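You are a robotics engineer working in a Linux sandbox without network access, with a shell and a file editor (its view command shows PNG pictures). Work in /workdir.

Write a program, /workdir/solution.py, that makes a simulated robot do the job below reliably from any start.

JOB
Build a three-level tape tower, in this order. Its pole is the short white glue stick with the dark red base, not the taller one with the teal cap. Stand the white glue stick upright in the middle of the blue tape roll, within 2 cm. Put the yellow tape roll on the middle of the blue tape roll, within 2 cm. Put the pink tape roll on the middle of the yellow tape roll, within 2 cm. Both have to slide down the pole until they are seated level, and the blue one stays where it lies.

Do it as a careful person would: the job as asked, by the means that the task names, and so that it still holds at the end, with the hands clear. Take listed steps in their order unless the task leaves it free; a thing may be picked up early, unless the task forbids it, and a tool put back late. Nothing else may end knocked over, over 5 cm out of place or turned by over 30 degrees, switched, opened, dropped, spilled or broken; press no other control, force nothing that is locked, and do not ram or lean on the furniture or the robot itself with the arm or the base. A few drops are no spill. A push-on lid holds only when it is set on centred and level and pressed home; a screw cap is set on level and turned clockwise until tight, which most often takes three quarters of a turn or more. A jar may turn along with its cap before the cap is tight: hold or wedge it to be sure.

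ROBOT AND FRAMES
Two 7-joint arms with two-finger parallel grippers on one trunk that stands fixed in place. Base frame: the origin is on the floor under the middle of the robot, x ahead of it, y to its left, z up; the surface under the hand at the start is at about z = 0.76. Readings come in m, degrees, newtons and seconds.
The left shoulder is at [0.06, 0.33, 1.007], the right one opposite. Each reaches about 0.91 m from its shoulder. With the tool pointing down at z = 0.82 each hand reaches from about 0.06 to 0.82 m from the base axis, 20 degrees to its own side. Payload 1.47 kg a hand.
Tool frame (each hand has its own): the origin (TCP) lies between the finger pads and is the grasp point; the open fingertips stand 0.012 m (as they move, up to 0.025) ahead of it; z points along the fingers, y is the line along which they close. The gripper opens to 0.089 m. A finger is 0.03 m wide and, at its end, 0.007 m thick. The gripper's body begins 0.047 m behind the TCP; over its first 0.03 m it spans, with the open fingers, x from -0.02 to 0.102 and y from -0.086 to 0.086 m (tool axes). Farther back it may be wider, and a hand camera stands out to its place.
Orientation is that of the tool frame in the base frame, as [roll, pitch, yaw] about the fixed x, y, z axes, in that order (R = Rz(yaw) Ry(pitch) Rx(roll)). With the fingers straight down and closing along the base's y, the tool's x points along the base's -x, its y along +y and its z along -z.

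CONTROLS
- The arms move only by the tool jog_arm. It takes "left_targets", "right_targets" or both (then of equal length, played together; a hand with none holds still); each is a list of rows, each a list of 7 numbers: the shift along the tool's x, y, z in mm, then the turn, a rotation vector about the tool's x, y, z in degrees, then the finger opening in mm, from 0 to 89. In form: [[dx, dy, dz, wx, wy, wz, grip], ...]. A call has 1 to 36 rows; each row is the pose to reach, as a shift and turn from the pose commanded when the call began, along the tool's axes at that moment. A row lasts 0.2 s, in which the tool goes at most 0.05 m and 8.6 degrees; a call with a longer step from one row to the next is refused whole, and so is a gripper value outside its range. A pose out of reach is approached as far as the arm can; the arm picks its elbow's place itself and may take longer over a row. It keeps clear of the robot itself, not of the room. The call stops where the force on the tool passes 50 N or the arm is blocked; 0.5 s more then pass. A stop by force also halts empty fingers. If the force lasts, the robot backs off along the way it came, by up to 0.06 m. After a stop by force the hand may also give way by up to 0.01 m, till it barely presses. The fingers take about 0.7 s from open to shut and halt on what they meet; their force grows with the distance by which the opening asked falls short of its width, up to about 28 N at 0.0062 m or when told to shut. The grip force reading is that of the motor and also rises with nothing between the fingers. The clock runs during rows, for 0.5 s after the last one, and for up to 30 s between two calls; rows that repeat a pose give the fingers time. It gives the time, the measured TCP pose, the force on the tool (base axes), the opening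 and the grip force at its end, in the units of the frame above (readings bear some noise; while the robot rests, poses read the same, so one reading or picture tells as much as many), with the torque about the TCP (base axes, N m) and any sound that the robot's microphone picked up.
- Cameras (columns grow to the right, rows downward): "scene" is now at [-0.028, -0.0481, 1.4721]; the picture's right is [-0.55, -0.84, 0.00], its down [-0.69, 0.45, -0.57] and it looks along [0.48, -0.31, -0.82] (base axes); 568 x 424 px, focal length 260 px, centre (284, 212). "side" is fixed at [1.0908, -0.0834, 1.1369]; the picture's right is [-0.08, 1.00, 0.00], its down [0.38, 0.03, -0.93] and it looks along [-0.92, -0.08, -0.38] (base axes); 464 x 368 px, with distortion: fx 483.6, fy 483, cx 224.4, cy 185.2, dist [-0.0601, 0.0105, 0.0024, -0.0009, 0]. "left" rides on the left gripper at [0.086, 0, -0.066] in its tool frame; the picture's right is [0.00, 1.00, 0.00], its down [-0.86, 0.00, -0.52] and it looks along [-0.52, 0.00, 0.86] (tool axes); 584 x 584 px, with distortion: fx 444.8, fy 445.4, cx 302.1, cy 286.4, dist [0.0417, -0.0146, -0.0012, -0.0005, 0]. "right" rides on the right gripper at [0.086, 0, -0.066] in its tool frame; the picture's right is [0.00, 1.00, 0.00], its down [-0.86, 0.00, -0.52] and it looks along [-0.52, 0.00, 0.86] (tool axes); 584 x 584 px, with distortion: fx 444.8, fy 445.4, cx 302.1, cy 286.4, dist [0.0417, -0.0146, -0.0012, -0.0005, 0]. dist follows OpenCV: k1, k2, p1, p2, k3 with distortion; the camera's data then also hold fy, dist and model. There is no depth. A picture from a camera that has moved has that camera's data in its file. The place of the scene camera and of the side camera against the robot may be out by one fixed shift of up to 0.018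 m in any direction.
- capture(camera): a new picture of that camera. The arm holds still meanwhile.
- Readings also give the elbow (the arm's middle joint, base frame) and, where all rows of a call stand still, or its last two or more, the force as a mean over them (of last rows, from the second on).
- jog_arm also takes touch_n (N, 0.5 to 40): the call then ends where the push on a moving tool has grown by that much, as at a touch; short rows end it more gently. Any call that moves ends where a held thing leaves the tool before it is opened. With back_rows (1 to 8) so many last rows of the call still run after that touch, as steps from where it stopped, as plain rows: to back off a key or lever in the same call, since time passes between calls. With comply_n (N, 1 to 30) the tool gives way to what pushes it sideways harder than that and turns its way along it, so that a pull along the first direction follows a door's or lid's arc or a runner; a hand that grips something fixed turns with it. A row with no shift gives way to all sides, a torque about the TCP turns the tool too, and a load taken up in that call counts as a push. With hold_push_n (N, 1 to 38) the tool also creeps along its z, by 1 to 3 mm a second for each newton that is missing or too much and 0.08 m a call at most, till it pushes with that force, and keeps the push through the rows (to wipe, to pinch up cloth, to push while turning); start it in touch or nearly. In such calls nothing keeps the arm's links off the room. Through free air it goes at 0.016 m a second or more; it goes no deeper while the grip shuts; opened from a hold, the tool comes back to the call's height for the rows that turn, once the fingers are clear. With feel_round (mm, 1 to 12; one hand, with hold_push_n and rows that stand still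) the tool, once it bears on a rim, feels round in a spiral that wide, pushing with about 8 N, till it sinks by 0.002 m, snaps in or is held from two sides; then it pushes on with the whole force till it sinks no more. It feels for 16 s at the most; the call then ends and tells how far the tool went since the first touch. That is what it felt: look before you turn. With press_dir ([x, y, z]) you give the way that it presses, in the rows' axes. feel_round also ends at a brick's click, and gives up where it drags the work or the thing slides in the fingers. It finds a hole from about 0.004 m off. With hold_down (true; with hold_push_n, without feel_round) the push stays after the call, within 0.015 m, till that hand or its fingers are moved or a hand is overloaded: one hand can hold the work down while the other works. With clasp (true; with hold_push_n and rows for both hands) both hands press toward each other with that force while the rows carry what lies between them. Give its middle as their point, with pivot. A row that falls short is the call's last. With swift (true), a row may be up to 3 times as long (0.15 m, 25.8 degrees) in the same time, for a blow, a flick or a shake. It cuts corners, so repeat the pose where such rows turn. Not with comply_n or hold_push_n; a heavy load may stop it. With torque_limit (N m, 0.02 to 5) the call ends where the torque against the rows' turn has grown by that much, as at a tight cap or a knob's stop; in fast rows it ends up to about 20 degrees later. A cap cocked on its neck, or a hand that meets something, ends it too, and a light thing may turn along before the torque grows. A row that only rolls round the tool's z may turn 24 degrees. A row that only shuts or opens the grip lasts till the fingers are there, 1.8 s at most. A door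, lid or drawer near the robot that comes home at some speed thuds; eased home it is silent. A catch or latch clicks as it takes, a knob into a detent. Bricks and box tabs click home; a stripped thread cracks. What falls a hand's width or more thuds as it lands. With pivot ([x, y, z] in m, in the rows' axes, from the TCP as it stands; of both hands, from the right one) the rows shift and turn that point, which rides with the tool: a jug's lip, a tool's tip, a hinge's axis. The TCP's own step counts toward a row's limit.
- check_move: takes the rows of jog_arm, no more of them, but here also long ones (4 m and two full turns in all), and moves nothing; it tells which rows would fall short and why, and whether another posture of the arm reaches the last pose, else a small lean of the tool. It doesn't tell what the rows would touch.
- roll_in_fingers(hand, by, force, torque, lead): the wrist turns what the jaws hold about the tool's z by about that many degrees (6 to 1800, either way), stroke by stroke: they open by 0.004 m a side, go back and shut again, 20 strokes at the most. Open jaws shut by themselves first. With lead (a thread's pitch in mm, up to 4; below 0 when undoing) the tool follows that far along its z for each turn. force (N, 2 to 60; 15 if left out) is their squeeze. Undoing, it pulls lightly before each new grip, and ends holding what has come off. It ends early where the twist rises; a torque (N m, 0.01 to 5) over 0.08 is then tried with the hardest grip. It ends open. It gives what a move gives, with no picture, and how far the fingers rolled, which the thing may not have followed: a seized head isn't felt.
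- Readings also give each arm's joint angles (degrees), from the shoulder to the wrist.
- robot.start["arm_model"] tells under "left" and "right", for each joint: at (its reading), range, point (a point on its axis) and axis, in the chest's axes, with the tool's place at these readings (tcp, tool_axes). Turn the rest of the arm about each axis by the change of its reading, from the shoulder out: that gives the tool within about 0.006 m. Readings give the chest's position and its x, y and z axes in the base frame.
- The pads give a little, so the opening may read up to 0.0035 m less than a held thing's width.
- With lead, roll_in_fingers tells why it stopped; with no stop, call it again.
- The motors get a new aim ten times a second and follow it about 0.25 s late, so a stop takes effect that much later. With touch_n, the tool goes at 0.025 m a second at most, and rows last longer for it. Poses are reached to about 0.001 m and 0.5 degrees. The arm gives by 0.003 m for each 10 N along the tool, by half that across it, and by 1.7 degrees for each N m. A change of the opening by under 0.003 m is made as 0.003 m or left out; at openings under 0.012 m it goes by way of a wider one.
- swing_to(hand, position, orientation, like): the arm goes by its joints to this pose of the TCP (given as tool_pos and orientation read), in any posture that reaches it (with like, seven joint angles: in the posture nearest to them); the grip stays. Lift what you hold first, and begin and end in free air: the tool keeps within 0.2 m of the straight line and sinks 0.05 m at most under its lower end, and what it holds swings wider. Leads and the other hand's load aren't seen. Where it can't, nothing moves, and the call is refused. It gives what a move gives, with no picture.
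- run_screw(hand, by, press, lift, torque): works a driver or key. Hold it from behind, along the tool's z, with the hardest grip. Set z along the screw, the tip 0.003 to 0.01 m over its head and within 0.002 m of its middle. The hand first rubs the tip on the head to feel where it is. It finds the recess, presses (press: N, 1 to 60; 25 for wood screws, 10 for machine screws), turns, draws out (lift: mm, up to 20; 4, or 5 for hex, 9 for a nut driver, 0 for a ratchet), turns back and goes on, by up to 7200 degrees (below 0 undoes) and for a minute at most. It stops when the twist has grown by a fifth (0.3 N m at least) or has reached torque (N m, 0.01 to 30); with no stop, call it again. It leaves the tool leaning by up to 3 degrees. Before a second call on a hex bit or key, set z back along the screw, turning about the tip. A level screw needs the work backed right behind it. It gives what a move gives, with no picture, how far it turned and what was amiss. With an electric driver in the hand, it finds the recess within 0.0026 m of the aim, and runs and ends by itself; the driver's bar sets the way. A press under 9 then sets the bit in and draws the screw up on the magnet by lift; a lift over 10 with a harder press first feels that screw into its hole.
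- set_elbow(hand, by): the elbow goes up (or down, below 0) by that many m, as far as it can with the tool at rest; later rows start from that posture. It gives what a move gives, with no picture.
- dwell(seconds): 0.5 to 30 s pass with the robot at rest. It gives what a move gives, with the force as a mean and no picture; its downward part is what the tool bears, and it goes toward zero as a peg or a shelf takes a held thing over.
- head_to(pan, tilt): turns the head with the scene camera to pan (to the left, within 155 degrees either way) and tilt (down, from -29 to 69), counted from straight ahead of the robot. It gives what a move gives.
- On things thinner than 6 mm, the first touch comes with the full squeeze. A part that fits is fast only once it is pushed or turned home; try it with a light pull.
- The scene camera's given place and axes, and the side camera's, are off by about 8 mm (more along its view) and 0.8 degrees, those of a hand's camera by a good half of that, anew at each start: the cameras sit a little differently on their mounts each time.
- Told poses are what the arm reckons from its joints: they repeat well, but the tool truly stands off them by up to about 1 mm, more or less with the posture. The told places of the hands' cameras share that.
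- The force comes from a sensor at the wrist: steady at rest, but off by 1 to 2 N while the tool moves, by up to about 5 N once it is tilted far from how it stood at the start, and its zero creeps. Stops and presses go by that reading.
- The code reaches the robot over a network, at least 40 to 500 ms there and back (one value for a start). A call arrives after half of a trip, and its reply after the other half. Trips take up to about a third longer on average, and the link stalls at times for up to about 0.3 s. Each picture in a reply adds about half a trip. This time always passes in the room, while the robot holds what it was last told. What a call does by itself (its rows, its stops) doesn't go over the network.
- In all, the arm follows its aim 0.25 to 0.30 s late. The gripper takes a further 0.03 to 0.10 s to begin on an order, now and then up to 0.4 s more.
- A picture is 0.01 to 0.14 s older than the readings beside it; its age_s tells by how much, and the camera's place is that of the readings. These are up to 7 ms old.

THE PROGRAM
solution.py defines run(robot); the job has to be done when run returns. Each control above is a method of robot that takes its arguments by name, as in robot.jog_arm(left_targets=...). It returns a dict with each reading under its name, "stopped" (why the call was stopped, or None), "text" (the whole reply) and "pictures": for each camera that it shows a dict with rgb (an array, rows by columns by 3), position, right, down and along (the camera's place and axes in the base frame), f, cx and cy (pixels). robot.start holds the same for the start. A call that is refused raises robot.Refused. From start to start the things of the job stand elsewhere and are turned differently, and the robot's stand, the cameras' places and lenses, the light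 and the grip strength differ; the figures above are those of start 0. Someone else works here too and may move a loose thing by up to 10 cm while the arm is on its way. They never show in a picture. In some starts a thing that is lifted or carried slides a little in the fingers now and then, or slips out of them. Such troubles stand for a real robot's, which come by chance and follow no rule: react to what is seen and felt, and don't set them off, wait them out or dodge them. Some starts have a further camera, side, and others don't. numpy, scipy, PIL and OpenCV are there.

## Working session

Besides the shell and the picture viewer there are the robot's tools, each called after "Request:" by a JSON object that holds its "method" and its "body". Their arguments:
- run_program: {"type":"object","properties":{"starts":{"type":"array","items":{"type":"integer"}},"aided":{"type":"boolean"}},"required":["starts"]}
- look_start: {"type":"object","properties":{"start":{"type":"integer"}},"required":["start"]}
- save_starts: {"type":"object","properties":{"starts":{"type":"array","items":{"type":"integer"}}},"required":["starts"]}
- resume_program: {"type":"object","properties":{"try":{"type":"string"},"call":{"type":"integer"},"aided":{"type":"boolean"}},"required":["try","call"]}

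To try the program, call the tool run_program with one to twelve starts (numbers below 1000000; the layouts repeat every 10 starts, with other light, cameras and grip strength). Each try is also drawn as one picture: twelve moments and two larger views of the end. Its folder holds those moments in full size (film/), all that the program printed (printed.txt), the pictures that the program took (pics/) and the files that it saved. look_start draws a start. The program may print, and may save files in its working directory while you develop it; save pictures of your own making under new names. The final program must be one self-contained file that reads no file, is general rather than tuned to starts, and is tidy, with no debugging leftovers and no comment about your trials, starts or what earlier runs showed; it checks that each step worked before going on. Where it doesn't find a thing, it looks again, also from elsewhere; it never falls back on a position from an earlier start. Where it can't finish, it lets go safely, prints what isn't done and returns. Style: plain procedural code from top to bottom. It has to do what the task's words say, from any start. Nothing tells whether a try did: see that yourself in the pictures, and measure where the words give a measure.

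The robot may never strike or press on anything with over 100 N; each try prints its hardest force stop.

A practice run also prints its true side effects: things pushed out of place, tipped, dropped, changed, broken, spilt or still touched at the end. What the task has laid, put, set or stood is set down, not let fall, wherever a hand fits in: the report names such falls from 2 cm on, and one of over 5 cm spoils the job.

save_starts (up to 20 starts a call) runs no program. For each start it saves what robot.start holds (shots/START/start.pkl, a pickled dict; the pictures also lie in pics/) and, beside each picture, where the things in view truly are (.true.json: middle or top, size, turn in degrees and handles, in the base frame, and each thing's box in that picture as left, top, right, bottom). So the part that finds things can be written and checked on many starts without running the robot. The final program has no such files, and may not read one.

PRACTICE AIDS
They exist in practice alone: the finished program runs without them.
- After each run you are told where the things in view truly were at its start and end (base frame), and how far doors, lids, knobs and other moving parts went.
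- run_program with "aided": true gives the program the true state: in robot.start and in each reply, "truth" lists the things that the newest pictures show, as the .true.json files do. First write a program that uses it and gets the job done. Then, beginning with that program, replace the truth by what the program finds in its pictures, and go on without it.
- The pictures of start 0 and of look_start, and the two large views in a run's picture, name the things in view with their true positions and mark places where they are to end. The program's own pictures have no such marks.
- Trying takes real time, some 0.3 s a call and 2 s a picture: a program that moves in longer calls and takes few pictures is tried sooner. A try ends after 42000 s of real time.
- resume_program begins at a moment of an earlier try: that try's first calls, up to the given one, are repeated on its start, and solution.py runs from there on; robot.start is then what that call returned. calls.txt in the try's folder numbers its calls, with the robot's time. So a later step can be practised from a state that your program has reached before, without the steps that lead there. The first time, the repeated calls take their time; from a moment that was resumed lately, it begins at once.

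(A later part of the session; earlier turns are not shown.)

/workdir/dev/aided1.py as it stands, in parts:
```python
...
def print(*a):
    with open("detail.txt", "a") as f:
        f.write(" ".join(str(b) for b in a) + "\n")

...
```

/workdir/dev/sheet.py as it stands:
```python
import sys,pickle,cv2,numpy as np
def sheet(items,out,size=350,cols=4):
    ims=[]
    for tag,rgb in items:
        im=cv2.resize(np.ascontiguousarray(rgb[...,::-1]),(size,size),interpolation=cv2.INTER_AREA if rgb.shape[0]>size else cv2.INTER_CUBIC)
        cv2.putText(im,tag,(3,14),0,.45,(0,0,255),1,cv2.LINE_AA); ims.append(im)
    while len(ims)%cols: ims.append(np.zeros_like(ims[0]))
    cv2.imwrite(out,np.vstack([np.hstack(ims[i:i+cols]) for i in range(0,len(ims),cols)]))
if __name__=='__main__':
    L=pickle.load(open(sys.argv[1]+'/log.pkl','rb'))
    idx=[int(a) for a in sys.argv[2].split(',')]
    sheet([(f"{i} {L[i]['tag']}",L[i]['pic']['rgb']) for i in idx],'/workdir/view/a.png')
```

Request:
{"method": "run_program", "body": {"starts": [0,1,2,3,4,5,6,7,8], "aided": true}}

```text
start 0: the program ran to its end; ended at 120 s after 81 calls; force stops 0; side effects: none; picture: runs/006_start0/film.png
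truly, at the start (base frame, m): empty glue stick middle [0.588, -0.257, 0.797], turned 156.0 degrees; yellow washi tape middle [0.519, -0.156, 0.767], turned -119.0 degrees; blue washi tape middle [0.628, -0.16, 0.767], turned -90.0 degrees; pink washi tape middle [0.436, -0.076, 0.767], turned 11.0 degrees; green washi tape middle [0.57, 0.075, 0.767], turned -90.0 degrees; teal ink pad lid middle [0.707, -0.331, 0.773], turned -85.0 degrees; teal ink pad middle [0.707, -0.331, 0.767], turned -85.0 degrees; coral ink pad lid middle [0.712, -0.232, 0.773], turned -97.0 degrees; coral ink pad middle [0.712, -0.232, 0.767], turned -97.0 degrees
truly, at the end (base frame, m): empty glue stick middle [0.628, -0.159, 0.797], turned 165.0 degrees; white craft table top [0.85, 0.3, 0.76], turned -90.0 degrees; yellow washi tape middle [0.629, -0.159, 0.782], turned -123.0 degrees; blue washi tape middle [0.628, -0.16, 0.767], turned -90.0 degrees; pink washi tape middle [0.628, -0.16, 0.797], turned -6.0 degrees; ink blending tool middle [0.72, -0.15, 0.797], turned -90.0 degrees; coral ink pad lid middle [0.712, -0.232, 0.773], turned -97.0 degrees; coral ink pad middle [0.712, -0.232, 0.767], turned -97.0 degrees; paste spatula middle [0.791, -0.072, 0.769], turned 6.0 degrees; teal ink pad lid middle [0.707, -0.331, 0.773], turned -85.0 degrees; teal ink pad middle [0.707, -0.331, 0.767], turned -85.0 degrees; amen stamp middle [0.788, -0.312, 0.771], turned -99.0 degrees; heart stamp middle [0.838, -0.272, 0.771], turned -76.0 degrees; green washi tape middle [0.57, 0.075, 0.767], turned -90.0 degrees; mint card middle [0.87, -0.185, 0.76], its own corners [[0.792, -0.137, 0.761], [0.796, -0.239, 0.761], [0.948, -0.234, 0.761], [0.944, -0.132, 0.761]], 100% lying open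; pen middle [0.935, -0.32, 0.765], turned -2.0 degrees

start 1: the program ran to its end; ended at 156 s after 91 calls; force stops 0; side effects: none; picture: runs/006_start1/film.png
truly, at the start (base frame, m): empty glue stick middle [0.756, -0.033, 0.797], turned -68.0 degrees; white craft table top [0.95, 0.3, 0.76], turned -90.0 degrees; yellow washi tape middle [0.559, 0.258, 0.767], turned -112.0 degrees; blue washi tape middle [0.617, -0.078, 0.767], turned -90.0 degrees; pink washi tape middle [0.518, -0.038, 0.767], turned 125.0 degrees; green washi tape middle [0.67, 0.34, 0.767], turned -90.0 degrees
truly, at the end (base frame, m): empty glue stick middle [0.618, -0.078, 0.797], turned -67.0 degrees; white craft table top [0.95, 0.3, 0.76], turned -90.0 degrees; yellow washi tape middle [0.618, -0.078, 0.782], turned -141.0 degrees; blue washi tape middle [0.617, -0.078, 0.767], turned -90.0 degrees; pink washi tape middle [0.618, -0.078, 0.797], turned 122.0 degrees; ink blending tool middle [0.82, -0.15, 0.797], turned -90.0 degrees; coral ink pad lid middle [0.812, -0.232, 0.773], turned -97.0 degrees; paste spatula middle [0.891, -0.072, 0.769], turned 6.0 degrees; teal ink pad lid middle [0.807, -0.331, 0.773], turned -85.0 degrees; teal ink pad middle [0.807, -0.331, 0.767], turned -85.0 degrees; green washi tape middle [0.67, 0.34, 0.767], turned -90.0 degrees; amen stamp middle [0.888, -0.312, 0.771], turned -99.0 degrees; mint card middle [0.97, -0.185, 0.76], its own corners [[0.892, -0.137, 0.761], [0.896, -0.239, 0.761], [1.048, -0.234, 0.761], [1.044, -0.132, 0.761]], 100% lying open; rainbow binder page middle [0.955, 0.121, 0.761], its own corners [[0.85, 0.194, 0.761], [0.85, 0.048, 0.761], [1.06, 0.048, 0.761], [1.06, 0.193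, 0.761]], 100% lying open; black ink pad lid middle [0.816, -0.435, 0.773], turned -74.0 degrees; black ink pad middle [0.816, -0.435, 0.767], turned -74.0 degrees

start 2: the program ran to its end; ended at 137 s after 81 calls; force stops 0; side effects: none; picture: runs/006_start2/film.png
truly, at the start (base frame, m): empty glue stick middle [0.575, 0.0, 0.797], turned 17.0 degrees; white craft table top [0.9, 0.25, 0.76], turned -90.0 degrees; yellow washi tape middle [0.68, 0.194, 0.767], turned 91.0 degrees; blue washi tape middle [0.491, 0.173, 0.767], turned -90.0 degrees; pink washi tape middle [0.496, -0.029, 0.767], turned -177.0 degrees; green washi tape middle [0.62, 0.335, 0.767], turned -90.0 degrees; ink blending tool middle [0.77, -0.2, 0.797], turned -90.0 degrees; coral ink pad lid middle [0.762, -0.282, 0.773], turned -97.0 degrees; coral ink pad middle [0.762, -0.282, 0.767], turned -97.0 degrees
truly, at the end (base frame, m): empty glue stick middle [0.492, 0.172, 0.797], turned 30.0 degrees; white craft table top [0.9, 0.25, 0.76], turned -90.0 degrees; yellow washi tape middle [0.491, 0.172, 0.782], turned 84.0 degrees; blue washi tape middle [0.491, 0.173, 0.767], turned -90.0 degrees; pink washi tape middle [0.491, 0.172, 0.797], turned -157.0 degrees; green washi tape middle [0.62, 0.335, 0.767], turned -90.0 degrees; heart print wing cutout middle [0.75, 0.481, 0.761], its own corners [[0.735, 0.502, 0.76], [0.726, 0.47, 0.761], [0.763, 0.447, 0.765], [0.777, 0.507, 0.76]], 100% lying open; leaf stencil middle [0.89, 0.221, 0.761], its own corners [[0.81, 0.294, 0.761], [0.817, 0.141, 0.762], [0.969, 0.148, 0.762], [0.962, 0.301, 0.762]], 100% lying open; teal ink pad lid middle [0.757, -0.381, 0.773], turned -85.0 degrees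; black ink pad lid middle [0.766, -0.485, 0.773], turned -74.0 degrees; tall verse card middle [0.898, 0.217, 0.761], its own corners [[0.851, 0.253, 0.761], [0.851, 0.18, 0.761], [0.945, 0.18, 0.761], [0.945, 0.253, 0.761]], 100% lying open; striped binder page middle [0.902, 0.216, 0.761], its own corners [[0.795, 0.287, 0.761], [0.8, 0.139, 0.762], [1.009, 0.146, 0.761], [1.004, 0.294, 0.761]], 100% lying open; small lace butterfly middle [0.765, 0.49, 0.762], its own corners [[0.741, 0.51, 0.761], [0.741, 0.47, 0.762], [0.786, 0.461, 0.763], [0.791, 0.515, 0.761]], 100% lying open; rainbow binder page middle [0.905, 0.071, 0.761], its own corners [[0.8, 0.144, 0.761], [0.8, -0.002, 0.761], [1.01, -0.002, 0.761], [1.01, 0.144, 0.761]], 100% lying open

start 3: the program ran to its end; ended at 130 s after 82 calls; force stops 0; side effects: none; picture: runs/006_start3/film.png
truly, at the start (base frame, m): empty glue stick middle [0.722, 0.013, 0.797], turned 82.0 degrees; white craft table top [0.85, 0.3, 0.76], turned -90.0 degrees; yellow washi tape middle [0.659, 0.199, 0.767], turned -13.0 degrees; blue washi tape middle [0.681, 0.098, 0.767], turned -90.0 degrees; pink washi tape middle [0.472, -0.087, 0.767], turned 173.0 degrees; green washi tape middle [0.483, 0.22, 0.767], turned -90.0 degrees; jar lid middle [0.785, 0.423, 0.809], turned -78.0 degrees; texture paste jar middle [0.785, 0.423, 0.786], turned -78.0 degrees; leaf stencil middle [0.84, 0.271, 0.761], its own corners [[0.76, 0.344, 0.761], [0.767, 0.191, 0.762], [0.919, 0.198, 0.762], [0.912, 0.351, 0.762]], 100% lying open; tall verse card middle [0.848, 0.267, 0.761], its own corners [[0.801, 0.303, 0.761], [0.801, 0.23, 0.761], [0.895, 0.23, 0.761], [0.895, 0.303, 0.761]], 100%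 lying open; striped binder page middle [0.852, 0.266, 0.761], its own corners [[0.745, 0.336, 0.761], [0.75, 0.189, 0.762], [0.959, 0.196, 0.761], [0.954, 0.344, 0.761]], 100% lying open; heart print wing cutout middle [0.7, 0.531, 0.761], its own corners [[0.685, 0.552, 0.76], [0.676, 0.52, 0.761], [0.713, 0.497, 0.765], [0.727, 0.557, 0.76]], 100% lying open; small lace butterfly middle [0.715, 0.54, 0.762], its own corners [[0.691, 0.56, 0.761], [0.691, 0.519, 0.762], [0.736, 0.511, 0.763], [0.741, 0.564, 0.761]], 100% lying open; rainbow binder page middle [0.855, 0.121, 0.761], its own corners [[0.75, 0.194, 0.761], [0.75, 0.048, 0.761], [0.96, 0.048, 0.761], [0.96, 0.193, 0.761]], 100% lying open; seven-leaf sprig cutout middle [0.709, 0.558, 0.762], its own corners [[0.682, 0.576, 0.763], [0.691, 0.549, 0.762], [0.727, 0.541, 0.762], [0.736, 0.563, 0.762]], 100% lying open; word strip middle [0.807, 0.501, 0.762], its own corners [[0.76, 0.524, 0.761], [0.851, 0.471, 0.76], [0.855, 0.478, 0.76], [0.764, 0.531, 0.761]], 100% lying open
truly, at the end (base frame, m): empty glue stick middle [0.681, 0.098, 0.797], turned 87.0 degrees; white craft table top [0.85, 0.3, 0.76], turned -90.0 degrees; yellow washi tape middle [0.681, 0.098, 0.782], turned -24.0 degrees; blue washi tape middle [0.681, 0.098, 0.767], turned -90.0 degrees; pink washi tape middle [0.681, 0.098, 0.797], turned -162.0 degrees; rainbow binder page middle [0.855, 0.121, 0.761], its own corners [[0.75, 0.194, 0.761], [0.75, 0.048, 0.761], [0.96, 0.048, 0.761], [0.96, 0.193, 0.761]], 100% lying open; paste spatula middle [0.791, -0.072, 0.769], turned 6.0 degrees; green washi tape middle [0.483, 0.22, 0.767], turned -90.0 degrees; leaf stencil middle [0.84, 0.271, 0.761], its own corners [[0.76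, 0.344, 0.761], [0.767, 0.191, 0.762], [0.919, 0.198, 0.762], [0.912, 0.351, 0.762]], 100% lying open; ink blending tool middle [0.72, -0.15, 0.797], turned -90.0 degrees; tall verse card middle [0.848, 0.267, 0.761], its own corners [[0.801, 0.303, 0.761], [0.801, 0.23, 0.761], [0.895, 0.23, 0.761], [0.895, 0.303, 0.761]], 100% lying open; striped binder page middle [0.852, 0.266, 0.761], its own corners [[0.745, 0.336, 0.761], [0.75, 0.189, 0.762], [0.959, 0.196, 0.761], [0.954, 0.344, 0.761]], 100% lying open; jar lid middle [0.785, 0.423, 0.809], turned -78.0 degrees; coral ink pad lid middle [0.712, -0.232, 0.773], turned -97.0 degrees; coral ink pad middle [0.712, -0.232, 0.767], turned -97.0 degrees; texture paste jar middle [0.785, 0.423, 0.786], turned -78.0 degrees

start 4: the program ran to its end; ended at 111 s after 81 calls; force stops 0; side effects: none; picture: runs/006_start4/film.png
truly, at the start (base frame, m): empty glue stick middle [0.67, -0.096, 0.797], turned -57.0 degrees; white craft table top [0.9, 0.3, 0.76], turned -90.0 degrees; yellow washi tape middle [0.536, -0.009, 0.767], turned -45.0 degrees; blue washi tape middle [0.504, -0.127, 0.767], turned -90.0 degrees; pink washi tape middle [0.462, 0.04, 0.767], turned 12.0 degrees; green washi tape middle [0.62, 0.174, 0.767], turned -90.0 degrees; ink blending tool middle [0.77, -0.15, 0.797], turned -90.0 degrees; coral ink pad lid middle [0.762, -0.232, 0.773], turned -97.0 degrees; coral ink pad middle [0.762, -0.232, 0.767], turned -97.0 degrees; teal ink pad lid middle [0.757, -0.331, 0.773], turned -85.0 degrees; teal ink pad middle [0.757, -0.331, 0.767], turned -85.0 degrees
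truly, at the end (base frame, m): empty glue stick middle [0.504, -0.127, 0.797], turned -54.0 degrees; white craft table top [0.9, 0.3, 0.76], turned -90.0 degrees; yellow washi tape middle [0.504, -0.128, 0.782], turned -54.0 degrees; blue washi tape middle [0.504, -0.127, 0.767], turned -90.0 degrees; pink washi tape middle [0.504, -0.127, 0.797], turned -6.0 degrees; ink blending tool middle [0.77, -0.15, 0.797], turned -90.0 degrees; coral ink pad lid middle [0.762, -0.232, 0.773], turned -97.0 degrees; teal ink pad lid middle [0.757, -0.331, 0.773], turned -85.0 degrees; green washi tape middle [0.62, 0.174, 0.767], turned -90.0 degrees; paste spatula middle [0.841, -0.072, 0.769], turned 6.0 degrees; amen stamp middle [0.838, -0.312, 0.771], turned -99.0 degrees; black ink pad lid middle [0.766, -0.435, 0.773], turned -74.0 degrees; black ink pad middle [0.766, -0.435, 0.767], turned -74.0 degrees; heart print wing cutout middle [0.75, 0.531, 0.761], its own corners [[0.735, 0.552, 0.76], [0.726, 0.52, 0.761], [0.763, 0.497, 0.765], [0.777, 0.557, 0.76]], 100% lying open; seven-leaf sprig cutout middle [0.759, 0.558, 0.762], its own corners [[0.732, 0.576, 0.763], [0.741, 0.549, 0.762], [0.777, 0.541, 0.762], [0.786, 0.563, 0.762]], 100% lying open; small lace butterfly middle [0.765, 0.54, 0.762], its own corners [[0.741, 0.56, 0.761], [0.741, 0.519, 0.762], [0.786, 0.511, 0.763], [0.791, 0.564, 0.761]], 100% lying open

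start 5: the program ran to its end; ended at 158 s after 91 calls; force stops 0; side effects: none; picture: runs/006_start5/film.png
truly, at the start (base frame, m): empty glue stick middle [0.735, 0.228, 0.797], turned 143.0 degrees; white craft table top [0.9, 0.35, 0.76], turned -90.0 degrees; yellow washi tape middle [0.69, 0.074, 0.767], turned 51.0 degrees; blue washi tape middle [0.596, -0.217, 0.767], turned -90.0 degrees; pink washi tape middle [0.526, -0.128, 0.767], turned -160.0 degrees; teal ink pad lid middle [0.757, -0.281, 0.773], turned -85.0 degrees; teal ink pad middle [0.757, -0.281, 0.767], turned -85.0 degrees; coral ink pad lid middle [0.762, -0.182, 0.773], turned -97.0 degrees; coral ink pad middle [0.762, -0.182, 0.767], turned -97.0 degrees; black ink pad lid middle [0.766, -0.385, 0.773], turned -74.0 degrees; ink blending tool middle [0.77, -0.1, 0.797], turned -90.0 degrees; black ink pad middle [0.766, -0.385, 0.767], turned -74.0 degrees; amen stamp middle [0.838, -0.262, 0.771], turned -99.0 degrees; heart print wing cutout middle [0.75, 0.581, 0.761], its own corners [[0.735, 0.602, 0.76], [0.726, 0.57, 0.761], [0.763, 0.547, 0.765], [0.777, 0.607, 0.76]], 100% lying open; seven-leaf sprig cutout middle [0.759, 0.608, 0.762], its own corners [[0.732, 0.626, 0.763], [0.741, 0.599, 0.762], [0.777, 0.591, 0.762], [0.786, 0.613, 0.762]], 100% lying open; small lace butterfly middle [0.765, 0.59, 0.762], its own corners [[0.741, 0.61, 0.761], [0.741, 0.569, 0.762], [0.786, 0.561, 0.763], [0.791, 0.614, 0.761]], 100% lying open
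truly, at the end (base frame, m): empty glue stick middle [0.596, -0.216, 0.797], turned 107.0 degrees; white craft table top [0.9, 0.35, 0.76], turned -90.0 degrees; yellow washi tape middle [0.596, -0.218, 0.782], turned 30.0 degrees; blue washi tape middle [0.596, -0.217, 0.767], turned -90.0 degrees; pink washi tape middle [0.596, -0.217, 0.797], turned -172.0 degrees; coral ink pad lid middle [0.762, -0.182, 0.773], turned -97.0 degrees; teal ink pad lid middle [0.757, -0.281, 0.773], turned -85.0 degrees; coral ink pad middle [0.762, -0.182, 0.767], turned -97.0 degrees; teal ink pad middle [0.757, -0.281, 0.767], turned -85.0 degrees; ink blending tool middle [0.77, -0.1, 0.797], turned -90.0 degrees; black ink pad lid middle [0.766, -0.385, 0.773], turned -74.0 degrees; amen stamp middle [0.838, -0.262, 0.771], turned -99.0 degrees; heart stamp middle [0.888, -0.222, 0.771], turned -76.0 degrees; paste spatula middle [0.842, -0.022, 0.769], turned 6.0 degrees; mint card middle [0.92, -0.135, 0.76], its own corners [[0.842, -0.087, 0.761], [0.846, -0.189, 0.761], [0.998, -0.184, 0.761], [0.994, -0.082, 0.761]], 100% lying open; green washi tape middle [0.62, 0.185, 0.767], turned -90.0 degrees

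start 6: the program ran to its end; ended at 136 s after 91 calls; force stops 0; side effects: none; picture: runs/006_start6/film.png
truly, at the start (base frame, m): empty glue stick middle [0.683, 0.156, 0.797], turned -119.0 degrees; white craft table top [0.85, 0.35, 0.76], turned -90.0 degrees; yellow washi tape middle [0.614, 0.336, 0.767], turned -16.0 degrees; blue washi tape middle [0.418, 0.124, 0.767], turned -90.0 degrees; pink washi tape middle [0.592, -0.092, 0.767], turned 33.0 degrees; green washi tape middle [0.57, 0.223, 0.767], turned -90.0 degrees; ink blending tool middle [0.72, -0.1, 0.797], turned -90.0 degrees; coral ink pad lid middle [0.712, -0.182, 0.773], turned -97.0 degrees; coral ink pad middle [0.712, -0.182, 0.767], turned -97.0 degrees; teal ink pad lid middle [0.707, -0.281, 0.773], turned -85.0 degrees; paste spatula middle [0.792, -0.022, 0.769], turned 6.0 degrees; teal ink pad middle [0.707, -0.281, 0.767], turned -85.0 degrees; amen stamp middle [0.788, -0.262, 0.771], turned -99.0 degrees; jar lid middle [0.785, 0.473, 0.809], turned -78.0 degrees; heart stamp middle [0.838, -0.222, 0.771], turned -76.0 degrees; black ink pad lid middle [0.716, -0.385, 0.773], turned -74.0 degrees
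truly, at the end (base frame, m): empty glue stick middle [0.417, 0.124, 0.797], turned -133.0 degrees; white craft table top [0.85, 0.35, 0.76], turned -90.0 degrees; yellow washi tape middle [0.418, 0.124, 0.782], turned -46.0 degrees; blue washi tape middle [0.418, 0.124, 0.767], turned -90.0 degrees; pink washi tape middle [0.419, 0.124, 0.797], turned 61.0 degrees; green washi tape middle [0.57, 0.223, 0.767], turned -90.0 degrees; ink blending tool middle [0.72, -0.1, 0.797], turned -90.0 degrees; paste spatula middle [0.792, -0.022, 0.769], turned 6.0 degrees; jar lid middle [0.785, 0.473, 0.809], turned -78.0 degrees; spotted lace butterfly middle [0.746, 0.602, 0.763], its own corners [[0.724, 0.622, 0.763], [0.724, 0.582, 0.763], [0.765, 0.564, 0.763], [0.765, 0.64, 0.763]], 100% lying open; coral ink pad lid middle [0.712, -0.182, 0.773], turned -97.0 degrees; texture paste jar middle [0.785, 0.473, 0.786], turned -78.0 degrees; coral ink pad middle [0.712, -0.182, 0.767], turned -97.0 degrees

start 7: the program ran to its end; ended at 132 s after 81 calls; force stops 0; side effects: washi blue was pushed out of place; washi yellow was dropped, not set down; picture: runs/006_start7/film.png
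truly, at the start (base frame, m): empty glue stick middle [0.615, 0.185, 0.797], turned 132.0 degrees; white craft table top [0.85, 0.35, 0.76], turned -90.0 degrees; yellow washi tape middle [0.459, 0.317, 0.767], turned 169.0 degrees; blue washi tape middle [0.502, 0.169, 0.767], turned -90.0 degrees; pink washi tape middle [0.432, -0.014, 0.767], turned -131.0 degrees; green washi tape middle [0.538, 0.27, 0.767], turned -90.0 degrees; ink blending tool middle [0.72, -0.1, 0.797], turned -90.0 degrees; coral ink pad lid middle [0.712, -0.182, 0.773], turned -97.0 degrees; coral ink pad middle [0.712, -0.182, 0.767], turned -97.0 degrees; paste spatula middle [0.792, -0.022, 0.769], turned 6.0 degrees
truly, at the end (base frame, m): empty glue stick middle [0.467, 0.144, 0.797], turned 132.0 degrees; white craft table top [0.85, 0.35, 0.76], turned -90.0 degrees; yellow washi tape middle [0.446, 0.116, 0.782], turned 139.0 degrees; blue washi tape middle [0.448, 0.118, 0.767], turned -57.0 degrees; pink washi tape middle [0.448, 0.117, 0.797], turned -116.0 degrees; green washi tape middle [0.538, 0.27, 0.767], turned -90.0 degrees; ink blending tool middle [0.72, -0.1, 0.797], turned -90.0 degrees; paste spatula middle [0.792, -0.022, 0.769], turned 6.0 degrees; black ink pad lid middle [0.716, -0.385, 0.773], turned -74.0 degrees; black ink pad middle [0.716, -0.385, 0.767], turned -74.0 degrees; coral ink pad lid middle [0.712, -0.182, 0.773], turned -97.0 degrees; teal ink pad lid middle [0.707, -0.281, 0.773], turned -85.0 degrees; coral ink pad middle [0.712, -0.182, 0.767], turned -97.0 degrees; teal ink pad middle [0.707, -0.281, 0.767], turned -85.0 degrees; rainbow binder page middle [0.855, 0.171, 0.761], its own corners [[0.75, 0.244, 0.761], [0.75, 0.098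, 0.761], [0.96, 0.098, 0.761], [0.96, 0.244, 0.761]], 100% lying open

start 8: the program ran to its end; ended at 140 s after 90 calls; force stops 0; side effects: none; picture: runs/006_start8/film.png
truly, at the start (base frame, m): empty glue stick middle [0.646, -0.218, 0.797], turned -131.0 degrees; white craft table top [0.9, 0.3, 0.76], turned -90.0 degrees; yellow washi tape middle [0.472, 0.18, 0.767], turned 149.0 degrees; blue washi tape middle [0.712, 0.008, 0.767], turned -90.0 degrees; pink washi tape middle [0.493, 0.038, 0.767], turned -26.0 degrees; ink blending tool middle [0.77, -0.15, 0.797], turned -90.0 degrees; coral ink pad lid middle [0.762, -0.232, 0.773], turned -97.0 degrees; coral ink pad middle [0.762, -0.232, 0.767], turned -97.0 degrees; teal ink pad lid middle [0.757, -0.331, 0.773], turned -85.0 degrees; teal ink pad middle [0.757, -0.331, 0.767], turned -85.0 degrees; green washi tape middle [0.62, 0.152, 0.767], turned -90.0 degrees; amen stamp middle [0.838, -0.312, 0.771], turned -99.0 degrees; paste spatula middle [0.841, -0.072, 0.769], turned 6.0 degrees; black ink pad lid middle [0.766, -0.435, 0.773], turned -74.0 degrees; black ink pad middle [0.766, -0.435, 0.767], turned -74.0 degrees; heart stamp middle [0.888, -0.272, 0.771], turned -76.0 degrees
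truly, at the end (base frame, m): empty glue stick middle [0.712, 0.009, 0.797], turned -115.0 degrees; white craft table top [0.9, 0.3, 0.76], turned -90.0 degrees; yellow washi tape middle [0.712, 0.007, 0.782], turned 142.0 degrees; blue washi tape middle [0.712, 0.008, 0.767], turned -90.0 degrees; pink washi tape middle [0.712, 0.008, 0.797], turned -19.0 degrees; paste spatula middle [0.841, -0.072, 0.769], turned 6.0 degrees; ink blending tool middle [0.77, -0.15, 0.797], turned -90.0 degrees; green washi tape middle [0.62, 0.152, 0.767], turned -90.0 degrees; rainbow binder page middle [0.905, 0.121, 0.761], its own corners [[0.8, 0.194, 0.761], [0.8, 0.048, 0.761], [1.01, 0.048, 0.761], [1.01, 0.193, 0.761]], 100% lying open; coral ink pad lid middle [0.762, -0.232, 0.773], turned -97.0 degrees; coral ink pad middle [0.762, -0.232, 0.767], turned -97.0 degrees; mint card middle [0.92, -0.185, 0.76], its own corners [[0.842, -0.137, 0.761], [0.846, -0.239, 0.761], [0.998, -0.234, 0.761], [0.994, -0.132, 0.761]], 100% lying open; leaf stencil middle [0.89, 0.271, 0.761], its own corners [[0.81, 0.344, 0.761], [0.817, 0.191, 0.762], [0.969, 0.198, 0.762], [0.962, 0.351, 0.762]], 100% lying open; tall verse card middle [0.898, 0.267, 0.761], its own corners [[0.851, 0.303, 0.761], [0.851, 0.23, 0.761], [0.945, 0.23, 0.761], [0.945, 0.303, 0.761]], 100% lying open; striped binder page middle [0.902, 0.266, 0.761], its own corners [[0.795, 0.336, 0.761], [0.8, 0.189, 0.762], [1.009, 0.196, 0.761], [1.004, 0.344, 0.761]], 100% lying open; heart stamp middle [0.888, -0.272, 0.771], turned -76.0 degrees
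```

```bash
cd /workdir; grep -v "calib" runs/006_start7/detail.txt | sed -n 9,44p | sed 's/ j \[[^]]*\]//' | cut -c1-190; python3 - <<'E'
import pickle,glob,re,collections
c=collections.Counter()
for f in glob.glob('runs/006*/texts.pkl'):
    for t in pickle.load(open(f,'rb')):
        for l in t.split('\n'):
            if not re.match(r'(left|right)[_ ]|time_s|chest|head',l): c[re.sub(r'\d+','N',l)]+=1
for k,v in c.items(): print(v,k)
E
python3 dev/sheet.py runs/006_start7 9,10,11,12,13,17,18,19
```

```text
stick left 0
  30.3 left to [0.459 0.317 0.9  ] h-102 t0 err [-0.6 -0.2  0.6] 0.2 o 0.0889 f 0.2 F [0.0, 0.0, -0.1]  []
  33.7 left to [0.419  0.3183 0.97  ] h-42 t0 err [-0.2  0.3 -0.3] 0.2 o 0.0889 f 0.0 F [0.0, -0.1, -0.2]  []
  36.8 left to [0.439  0.3177 0.9   ] h-2 t25 err [-0.2 -0.8  0.3] 0.3 o 0.0889 f 0.0 F [-0.1, -0.1, 0.1]  []
  40.8 left to [0.459 0.317 0.89 ] h78 t0 err [1.4 0.3 0.1] 0.2 o 0.0889 f 0.1 F [0.1, -0.1, 0.1]  []
  45.1 left to [0.615 0.185 0.9  ] h-15 t0 err [-0.7  0.  -0.1] 0.3 o 0.0889 f 0.1 F [-0.1, 0.1, 0.0]  []
 snap hover stick [('stick', [0.615, 0.185, 0.797], 0)]
  46.9 left to [0.615  0.185  0.8794] h-15 t0 err [ 0.  -0.4  0.3] 0.6 o 0.0489 f 0.0 F [-0.1, -0.1, -0.1]  []
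 snap near stick [('stick', [0.615, 0.185, 0.797], 0)]
  48.7 left to [0.615  0.185  0.8794] h-15 t0 err [ 0.  -0.1 -0.8] 0.3 o 0.0489 f 0.1 F [-0.1, -0.1, -0.1]  []
  52.2 left to [0.615  0.185  0.8194] h-15 t0 err [-0.1  0.  -0.2] 0.3 o 0.0489 f 0.0 F [-0.1, -0.1, 0.1]  []
 snap around stick [('stick', [0.615, 0.185, 0.797], 0)]
  grip 0.011 0.0187 26.7 [-0.1, -0.1, 0.1]
  56.8 left to [0.615  0.185  0.8544] h-15 t0 err [-0.2 -0.1 -0.3] 0.4 o 0.0164 f 8.6 F [0.1, 0.0, -0.1]  []
 snap lifted stick [('stick', [0.613, 0.183, 0.798], 5)]
  60.1 left to [0.4644 0.1827 0.8544] h-20 t0 err [0.3 0.7 0. ] 0.3 o 0.0164 f 16.6 F [0.0, 0.0, 0.2]  []
 snap before blue stick [('stick', [0.467, 0.181, 0.798], 8), ('blue', [0.461, 0.148, 0.767], 0)]
  62.1 left to [0.461  0.148  0.8544] h-20 t0 err [ 0.2 -0.1 -0.1] 0.3 o 0.0164 f 17.3 F [0.2, 0.0, -0.1]  []
 snap over blue stick [('stick', [0.463, 0.146, 0.798], 7), ('blue', [0.448, 0.118, 0.767], 0)]
  64.1 left to [0.461  0.148  0.8244] h-20 t0 err [ 0.4 -0.3 29.7] 0.3 o 0.0164 f 17.2 F [-0.4, 0.0, 0.9] stopped in row 2 (left hand): the force on the tool changed by as much as was asked;
 snap down blue stick [('stick', [0.462, 0.146, 0.798], 6), ('blue', [0.448, 0.118, 0.767], 0)]
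  66.0 left to [0.461  0.148  0.8144] h-20 t0 err [ 0.3 -0.6 39.7] 0.4 o 0.0164 f 17.0 F [0.2, 0.2, 0.2] stopped in row 3 (left hand): the force on the tool changed by as much as was asked; 
  grip 0.039 0.0387 0.1 [0.1, 0.0, 0.0]
  69.2 left to [0.461 0.148 0.89 ] h-20 t0 err [-0.6  0.3 -0.1] 0.3 o 0.0387 f 0.1 F [0.0, -0.1, 0.0]  []
  70.5 left to [0.461 0.148 0.9  ] h-20 t0 err [0.1 0.1 0.5] 0.2 o 0.0884 f 0.0 F [-0.2, 0.0, -0.2]  []
 snap done blue stick [('stick', [0.466, 0.144, 0.797], 0), ('blue', [0.448, 0.118, 0.767], 0)]
yellow left 0
  73.3 left to [0.459 0.317 0.9  ] h-2 t0 err [-0.2  0.2 -0.3] 0.4 o 0.0884 f 0.1 F [0.1, 0.0, 0.3]  []
 snap hover yellow [('yellow', [0.459, 0.317, 0.767], 0)]
  75.6 left to [0.459  0.317  0.8206] h-2 t0 err [-0.2 -0.1 -0.7] 0.4 o 0.0624 f 0.0 F [-0.1, -0.1, 0.1]  []
 snap near yellow [('yellow', [0.459, 0.317, 0.767], 0)]
  77.6 left to [0.459  0.317  0.8206] h-2 t0 err [-0.4  0.1  0.9] 0.4 o 0.0624 f 0.0 F [0.0, 0.1, 0.0]  []
  80.4 left to [0.459  0.317  0.7856] h-2 t0 err [ 0.3  0.1 -0.4] 0.5 o 0.0624 f 0.0 F [-0.1, 0.0, 0.0]  []
 snap around yellow [('yellow', [0.459, 0.317, 0.767], 0)]
  grip 0.037 0.0416 16.0 [0.0, 0.1, 0.0]
  85.5 left to [0.459  0.317  0.8756] h-2 t0 err [-0.4  0.1  0. ] 0.1 o 0.0416 f 15.7 F [0.0, 0.1, -0.2]  []
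18 stopped in row N (left hand): the force on the tool changed by as much as was asked; the commanded pose now lies on the row's line, as far along as the tool got
12 stopped in row N (right hand): the force on the tool changed by as much as was asked; the commanded pose now lies on the row's line, as far along as the tool got
```

View /workdir/view/a.png

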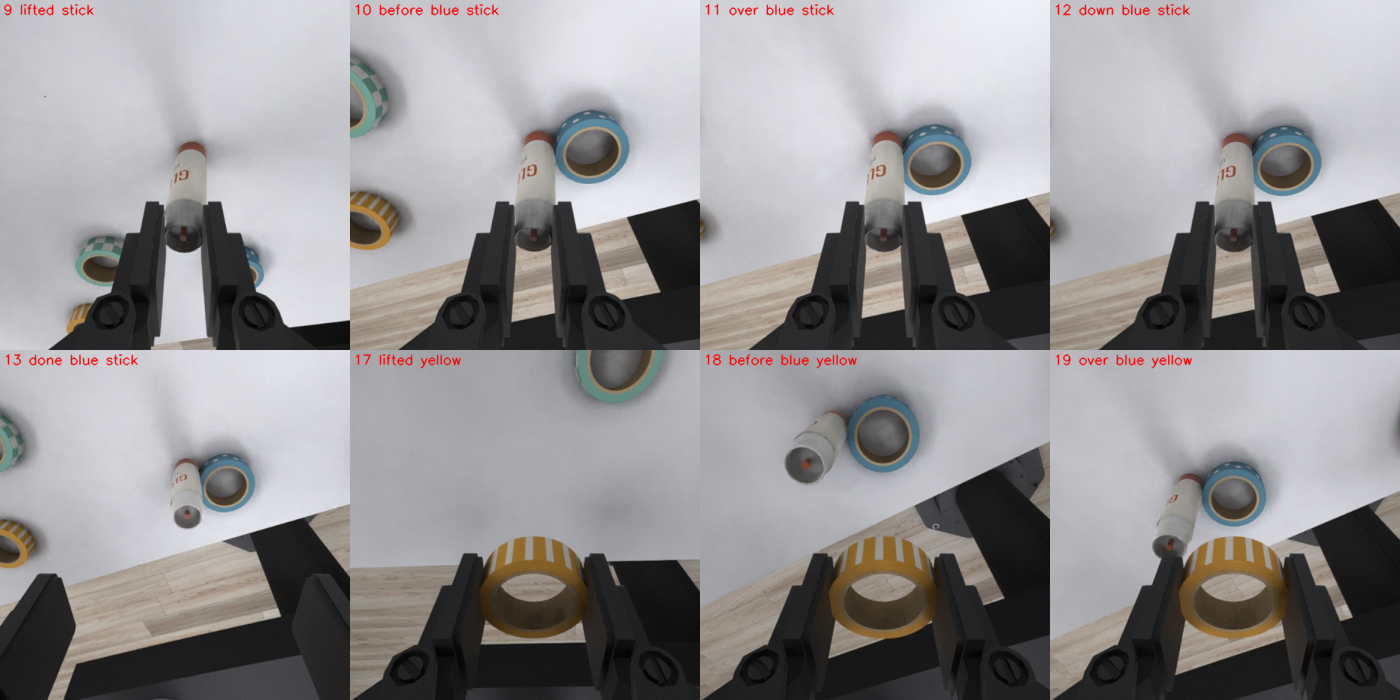

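```bash
cd /workdir; grep -v "calib" runs/006_start7/detail.txt | sed -n 45,80p | sed 's/ j \[[^]]*\]//; s/ err [^o]*o / o /' | cut -c1-150; python3 - <<'E'
import pickle,glob,numpy as np
N={"stick": "empty glue stick","yellow": "yellow washi tape", "pink": "pink washi tape"}
for f in sorted(glob.glob('runs/00[56]*/log.pkl')):
    L=pickle.load(open(f,'rb')); out=[]
    for n in N:
        rel=[]
        for e in L:
            if e['tag'].endswith(n) and e['tag'].split()[0] in('around','lifted','before','over','down'):
                t=[t for t in e['truth'] if t['name']==N[n]]
                if t: rel.append(e['pose'][1].T@(np.array(t[0]['centre'])-e['pose'][0])*1000)
        rel=np.array(rel); out.append(f"{n} {np.round(np.abs(rel-rel[0]).max(0),0)} {e['opening']}")
    print(f[5:15],out)
E
```

```text
 snap lifted yellow [('yellow', [0.459, 0.317, 0.858], 0)]
  89.2 left to [0.4129 0.1372 0.8756] h-29 t0 o 0.0416 f 16.2 F [-0.1, 0.2, -0.1]  []
 snap before blue yellow [('blue', [0.448, 0.118, 0.767], 0), ('yellow', [0.412, 0.138, 0.857], 1)]
  91.5 left to [0.448  0.118  0.8756] h-29 t0 o 0.0416 f 15.9 F [-0.1, 0.1, 0.0]  []
 snap over blue yellow [('blue', [0.448, 0.118, 0.767], 0), ('yellow', [0.448, 0.119, 0.857], 1)]
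  94.3 left to [0.448  0.118  0.8056] h-29 t0 o 0.0416 f 16.7 F [0.1, -0.2, 0.5] stopped in row 6 (left hand): the force on the tool changed by as muc
 snap down blue yellow [('blue', [0.448, 0.118, 0.767], 0), ('yellow', [0.448, 0.118, 0.84], 1)]
  96.3 left to [0.448  0.118  0.7956] h-29 t0 o 0.0416 f 15.2 F [0.0, 0.0, 0.2] stopped in row 2 (left hand): the force on the tool changed by as much
  grip 0.065 0.0647 0.0 [0.1, -0.1, -0.1]
  99.9 left to [0.448 0.118 0.89 ] h-29 t0 o 0.0647 f 0.0 F [0.1, -0.1, -0.1]  []
  101.2 left to [0.448 0.118 0.9  ] h-29 t0 o 0.0889 f 0.0 F [0.1, -0.2, 0.1]  []
 snap done blue yellow [('blue', [0.448, 0.118, 0.767], 0), ('yellow', [0.446, 0.116, 0.782], 0)]
pink left 0
  104.0 left to [ 0.432 -0.014  0.9  ] h-43 t0 o 0.0889 f 0.0 F [0.0, -0.1, 0.0]  []
 snap hover pink [('pink', [0.432, -0.014, 0.767], 0)]
  106.2 left to [ 0.432  -0.014   0.8206] h-43 t0 o 0.0629 f 0.1 F [0.3, 0.5, -0.2]  []
 snap near pink [('pink', [0.432, -0.014, 0.767], 0)]
  108.1 left to [ 0.432  -0.014   0.8206] h-43 t0 o 0.0629 f 0.0 F [0.0, 0.1, -0.1]  []
  110.8 left to [ 0.432  -0.014   0.7856] h-43 t0 o 0.0629 f 0.0 F [0.1, 0.0, 0.3]  []
 snap around pink [('pink', [0.432, -0.014, 0.767], 0)]
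  grip 0.037 0.0421 15.9 [0.0, 0.1, 0.2]
  116.0 left to [ 0.432  -0.014   0.8756] h-43 t0 o 0.0421 f 15.6 F [0.0, -0.1, -0.1]  []
 snap lifted pink [('pink', [0.432, -0.014, 0.857], 0)]
  119.2 left to [0.4129 0.1372 0.8756] h-29 t0 o 0.0421 f 16.1 F [0.1, -0.1, -0.2]  []
 snap before blue pink [('blue', [0.448, 0.118, 0.767], 0), ('pink', [0.413, 0.137, 0.857], 0)]
  121.3 left to [0.448  0.118  0.8756] h-29 t0 o 0.0421 f 15.6 F [-0.1, -0.1, -0.2]  []
 snap over blue pink [('blue', [0.448, 0.118, 0.767], 0), ('pink', [0.448, 0.118, 0.857], 0)]
  124.3 left to [0.448  0.118  0.8206] h-29 t0 o 0.0421 f 15.8 F [0.0, -0.1, 0.6] stopped in row 7 (left hand): the force on the tool changed by as mu
 snap down blue pink [('blue', [0.448, 0.118, 0.767], 0), ('pink', [0.448, 0.118, 0.839], 0)]
  126.4 left to [0.448  0.118  0.8106] h-29 t0 o 0.0421 f 15.9 F [0.2, -0.1, 0.2] stopped in row 3 (left hand): the force on the tool changed by as mu
  grip 0.065 0.0653 0.2 [0.0, -0.1, 0.1]
  129.6 left to [0.448 0.118 0.89 ] h-29 t0 o 0.0653 f 0.1 F [0.0, -0.1, 0.0]  []
  130.9 left to [0.448 0.118 0.9  ] h-29 t0 o 0.0889 f 0.0 F [0.0, -0.1, -0.1]  []
 snap done blue pink [('blue', [0.448, 0.118, 0.767], 0), ('pink', [0.448, 0.117, 0.797], 0)]
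005_start9 ['stick [1. 2. 2.] 0.0887', 'yellow [1. 1. 1.] 0.0887', 'pink [0. 0. 0.] 0.0887']
006_start0 ['stick [1. 1. 1.] 0.0889', 'yellow [1. 1. 1.] 0.0889', 'pink [0. 1. 1.] 0.0889']
006_start1 ['stick [1. 0. 1.] 0.0889', 'yellow [0. 1. 1.] 0.0889', 'pink [1. 1. 0.] 0.0889']
006_start2 ['stick [0. 1. 1.] 0.0889', 'yellow [1. 1. 1.] 0.0889', 'pink [1. 0. 1.] 0.0889']
006_start3 ['stick [0. 1. 1.] 0.0888', 'yellow [0. 0. 1.] 0.0888', 'pink [0. 1. 1.] 0.0888']
006_start4 ['stick [1. 1. 0.] 0.0888', 'yellow [1. 1. 1.] 0.0888', 'pink [1. 1. 1.] 0.0888']
006_start5 ['stick [2. 1. 4.] 0.089', 'yellow [0. 0. 1.] 0.089', 'pink [1. 1. 1.] 0.089']
006_start6 ['stick [1. 1. 1.] 0.0889', 'yellow [1. 1. 1.] 0.0889', 'pink [1. 1. 0.] 0.0889']
006_start7 ['stick [ 3.  2. 34.] 0.0889', 'yellow [1. 0. 1.] 0.0889', 'pink [1. 1. 0.] 0.0889']
006_start8 ['stick [1. 1. 1.] 0.0884', 'yellow [1. 0. 1.] 0.0884', 'pink [1. 0. 1.] 0.0884']
```

```bash
cd /workdir/dev && cat > stats.py <<'E'
import pickle,glob,numpy as np,cv2
def project(pic,P):
    q=(P-pic['position'])@np.array([pic['right'],pic['down'],pic['along']]).T
    x=q[...,0]/q[...,2];y=q[...,1]/q[...,2];k1,k2,p1,p2,_=pic['dist'];r=x*x+y*y;g=1+k1*r+k2*r*r
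    return np.stack([pic['cx']+pic['f']*(x*g+2*p1*x*y+p2*(r+2*x*x)),pic['cy']+pic['fy']*(y*g+p1*(r+2*y*y)+2*p2*x*y)],-1)
def white(rgb):
    a=rgb[::4,::4].reshape(-1,3).astype(float); l=a.mean(1)
    a=a[l>np.percentile(l,60)]; return np.median(a,0)
def samp(im,uv): return cv2.remap(im,uv[...,0].astype(np.float32),uv[...,1].astype(np.float32),cv2.INTER_LINEAR)
if __name__=='__main__':
  a=np.linspace(0,2*np.pi,36,endpoint=False); C=np.c_[np.cos(a),np.sin(a),0*a]
  g=np.arange(-.008,.0081,.0005); G=np.array([[x,y,0] for x in g for y in g])
  for f in sorted(glob.glob('../runs/00[56]*/log.pkl')):
    L=pickle.load(open(f,'rb')); R={}
    for e in L:
        k=e['tag'].split()[0]
        if k not in('survey','calib','hover','near','lifted'): continue
        pic=e['pic']; w=white(pic['rgb']); im=pic['rgb'].astype(np.float32)/w.astype(np.float32)
        sat=im.max(2)-im.min(2)
        for t in e['truth']:
            if 'washi' not in t['name']: continue
            c=np.array(t['centre'])+[0,0,.008]
            uv=project(pic,c)
            if not(60<uv[0]<520 and 60<uv[1]<(430 if c[2]>.8 else 350)): continue
            s=sum(samp(sat,project(pic,c+G[:,None]+C*r)).mean(1) for r in(.0175,.021))-samp(sat,project(pic,c+G[:,None]+C*.0135)).mean(1)
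            c=c+G[s.argmax()]
            v=samp(im,project(pic,c+C[None]*.0195))[0]
            R.setdefault((t['name'].split()[0],c[2]>.8),[]).append(np.median(v,0))
    out=[]
    for k in sorted(R):
        v=np.median(R[k],0); out.append(f"{k[0][0]}{'H' if k[1] else ''} L{v.mean():.2f} {np.log(v[0]/v[1]):+.2f},{np.log(v[2]/v[1]):+.2f}")
    print(f[12:18],np.round(w),' | '.join(out))
E
python3 stats.py; python3 - <<'E'
import pickle,cv2,numpy as np
from stats import *
from sheet import sheet
it=[]
for run,idx in [('005_start9',[8,9,13,18]),('006_start4',[6,9,13,18]),('006_start1',[6,9,13,18])]:
    L=pickle.load(open(f'../runs/{run}/log.pkl','rb'))
    for i in idx:
        e=L[i]; t=[t for t in e['truth'] if 'empty' in t['name']][0]
        c=np.array(t['centre']); uv=project(e['pic'],c+np.array([[0,0,-.037],[0,0,.037]]))
        m=uv.mean(0).astype(int); h=int(max(50,abs(uv[0]-uv[1]).max()/2+55))
        im=np.pad(e['pic']['rgb'],((200,200),(200,200),(0,0)))
        it.append((e['tag'],im[200+m[1]-h:200+m[1]+h,200+m[0]-h:200+m[0]+h]))
sheet(it,'../view/a.png')
E
```

```text
start9 [237. 233. 241.] b L0.55 -0.36,+0.06 | g L0.66 -0.28,-0.09 | p L0.82 +0.26,-0.05 | pH L0.56 +0.23,-0.05 | y L0.64 +0.30,-0.85 | yH L0.35 +0.33,-0.86
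start0 [209. 208. 218.] b L0.59 -0.29,+0.11 | g L0.35 -0.27,-0.10 | p L0.83 +0.26,-0.05 | pH L0.57 +0.28,-0.07 | y L0.57 +0.30,-0.79 | yH L0.47 +0.26,-0.88
start1 [190. 195. 210.] b L0.55 -0.41,+0.09 | g L0.66 -0.32,-0.10 | p L0.83 +0.26,-0.06 | y L0.63 +0.30,-0.86 | yH L0.36 +0.22,-0.56
start2 [200. 205. 224.] b L0.60 -0.41,+0.14 | g L0.68 -0.29,-0.09 | p L0.83 +0.26,-0.05 | pH L0.53 +0.30,-0.05 | y L0.64 +0.29,-0.83 | yH L0.38 +0.32,-0.75
start3 [230. 220. 224.] b L0.55 -0.35,+0.06 | p L0.81 +0.26,-0.06 | pH L0.57 +0.31,-0.06 | y L0.62 +0.29,-0.78 | yH L0.47 +0.33,-0.74
start4 [201. 205. 216.] b L0.59 -0.41,+0.13 | g L0.69 -0.29,-0.09 | p L0.78 +0.26,-0.05 | y L0.63 +0.29,-0.84 | yH L0.39 +0.33,-0.83
start5 [228. 220. 226.] b L0.58 -0.39,+0.12 | g L0.69 -0.28,-0.09 | p L0.82 +0.26,-0.06 | pH L0.37 +0.17,-0.28 | y L0.65 +0.28,-0.81 | yH L0.35 +0.20,-0.65
start6 [212. 214. 222.] b L0.60 -0.05,-0.19 | g L0.69 -0.28,-0.12 | p L0.76 +0.25,-0.06 | pH L0.51 +0.29,-0.10 | y L0.60 +0.25,-0.79 | yH L0.44 +0.32,-0.78
start7 [192. 193. 199.] g L0.69 -0.33,-0.11 | p L0.82 +0.26,-0.07 | pH L0.57 +0.29,-0.06 | y L0.63 +0.30,-0.88 | yH L0.33 +0.30,-0.84
start8 [193. 194. 209.] b L0.56 -0.36,+0.10 | g L0.70 -0.29,-0.09 | p L0.83 +0.27,-0.06 | pH L0.52 +0.29,-0.06 | y L0.67 +0.29,-0.84 | yH L0.41 +0.33,-0.78Traceback (most recent call last):
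  File "<stdin>", line 13, in <module>
  File "/workdir/dev/sheet.py", line 5, in sheet
    im=cv2.resize(np.ascontiguousarray(rgb[...,::-1]),(size,size),interpolation=cv2.INTER_AREA if rgb.shape[0]>size else cv2.INTER_CUBIC)
cv2.error: OpenCV(4.12.0) /io/opencv/modules/imgproc/src/resize.cpp:4208: error: (-215:Assertion failed) !ssize.empty() in function 'resize'
```

View /workdir/view/a.png

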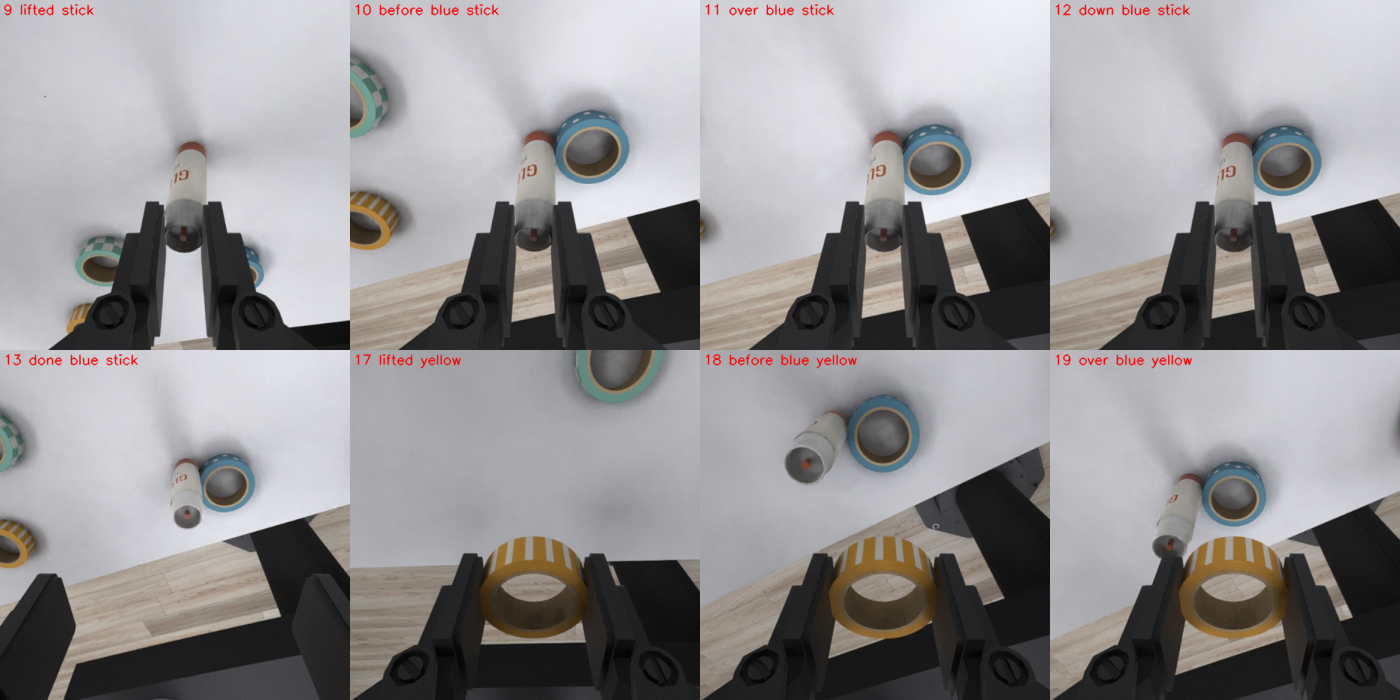

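```bash
cd /workdir/dev && python3 - <<'E'
import pickle,cv2,numpy as np
from stats import *
from sheet import sheet
it=[]
for run in ['005_start9','006_start4','006_start1']:
    L=pickle.load(open(f'../runs/{run}/log.pkl','rb'))
    for tag in ['hover stick','lifted stick','before blue yellow','done blue pink']:
        e=[e for e in L if e['tag']==tag][0]; t=[t for t in e['truth'] if 'empty' in t['name']][0]
        c=np.array(t['centre']); uv=project(e['pic'],c+np.array([[0,0,-.037],[0,0,.037]]))
        m=uv.mean(0).astype(int); h=int(max(50,abs(uv[0]-uv[1]).max()/2+45))
        im=np.pad(e['pic']['rgb'],((200,200),(200,200),(0,0)))
        it.append((e['tag'],im[200+m[1]-h:200+m[1]+h,200+m[0]-h:200+m[0]+h]))
sheet(it,'../view/a.png')
E
```

```text
(no output)
```

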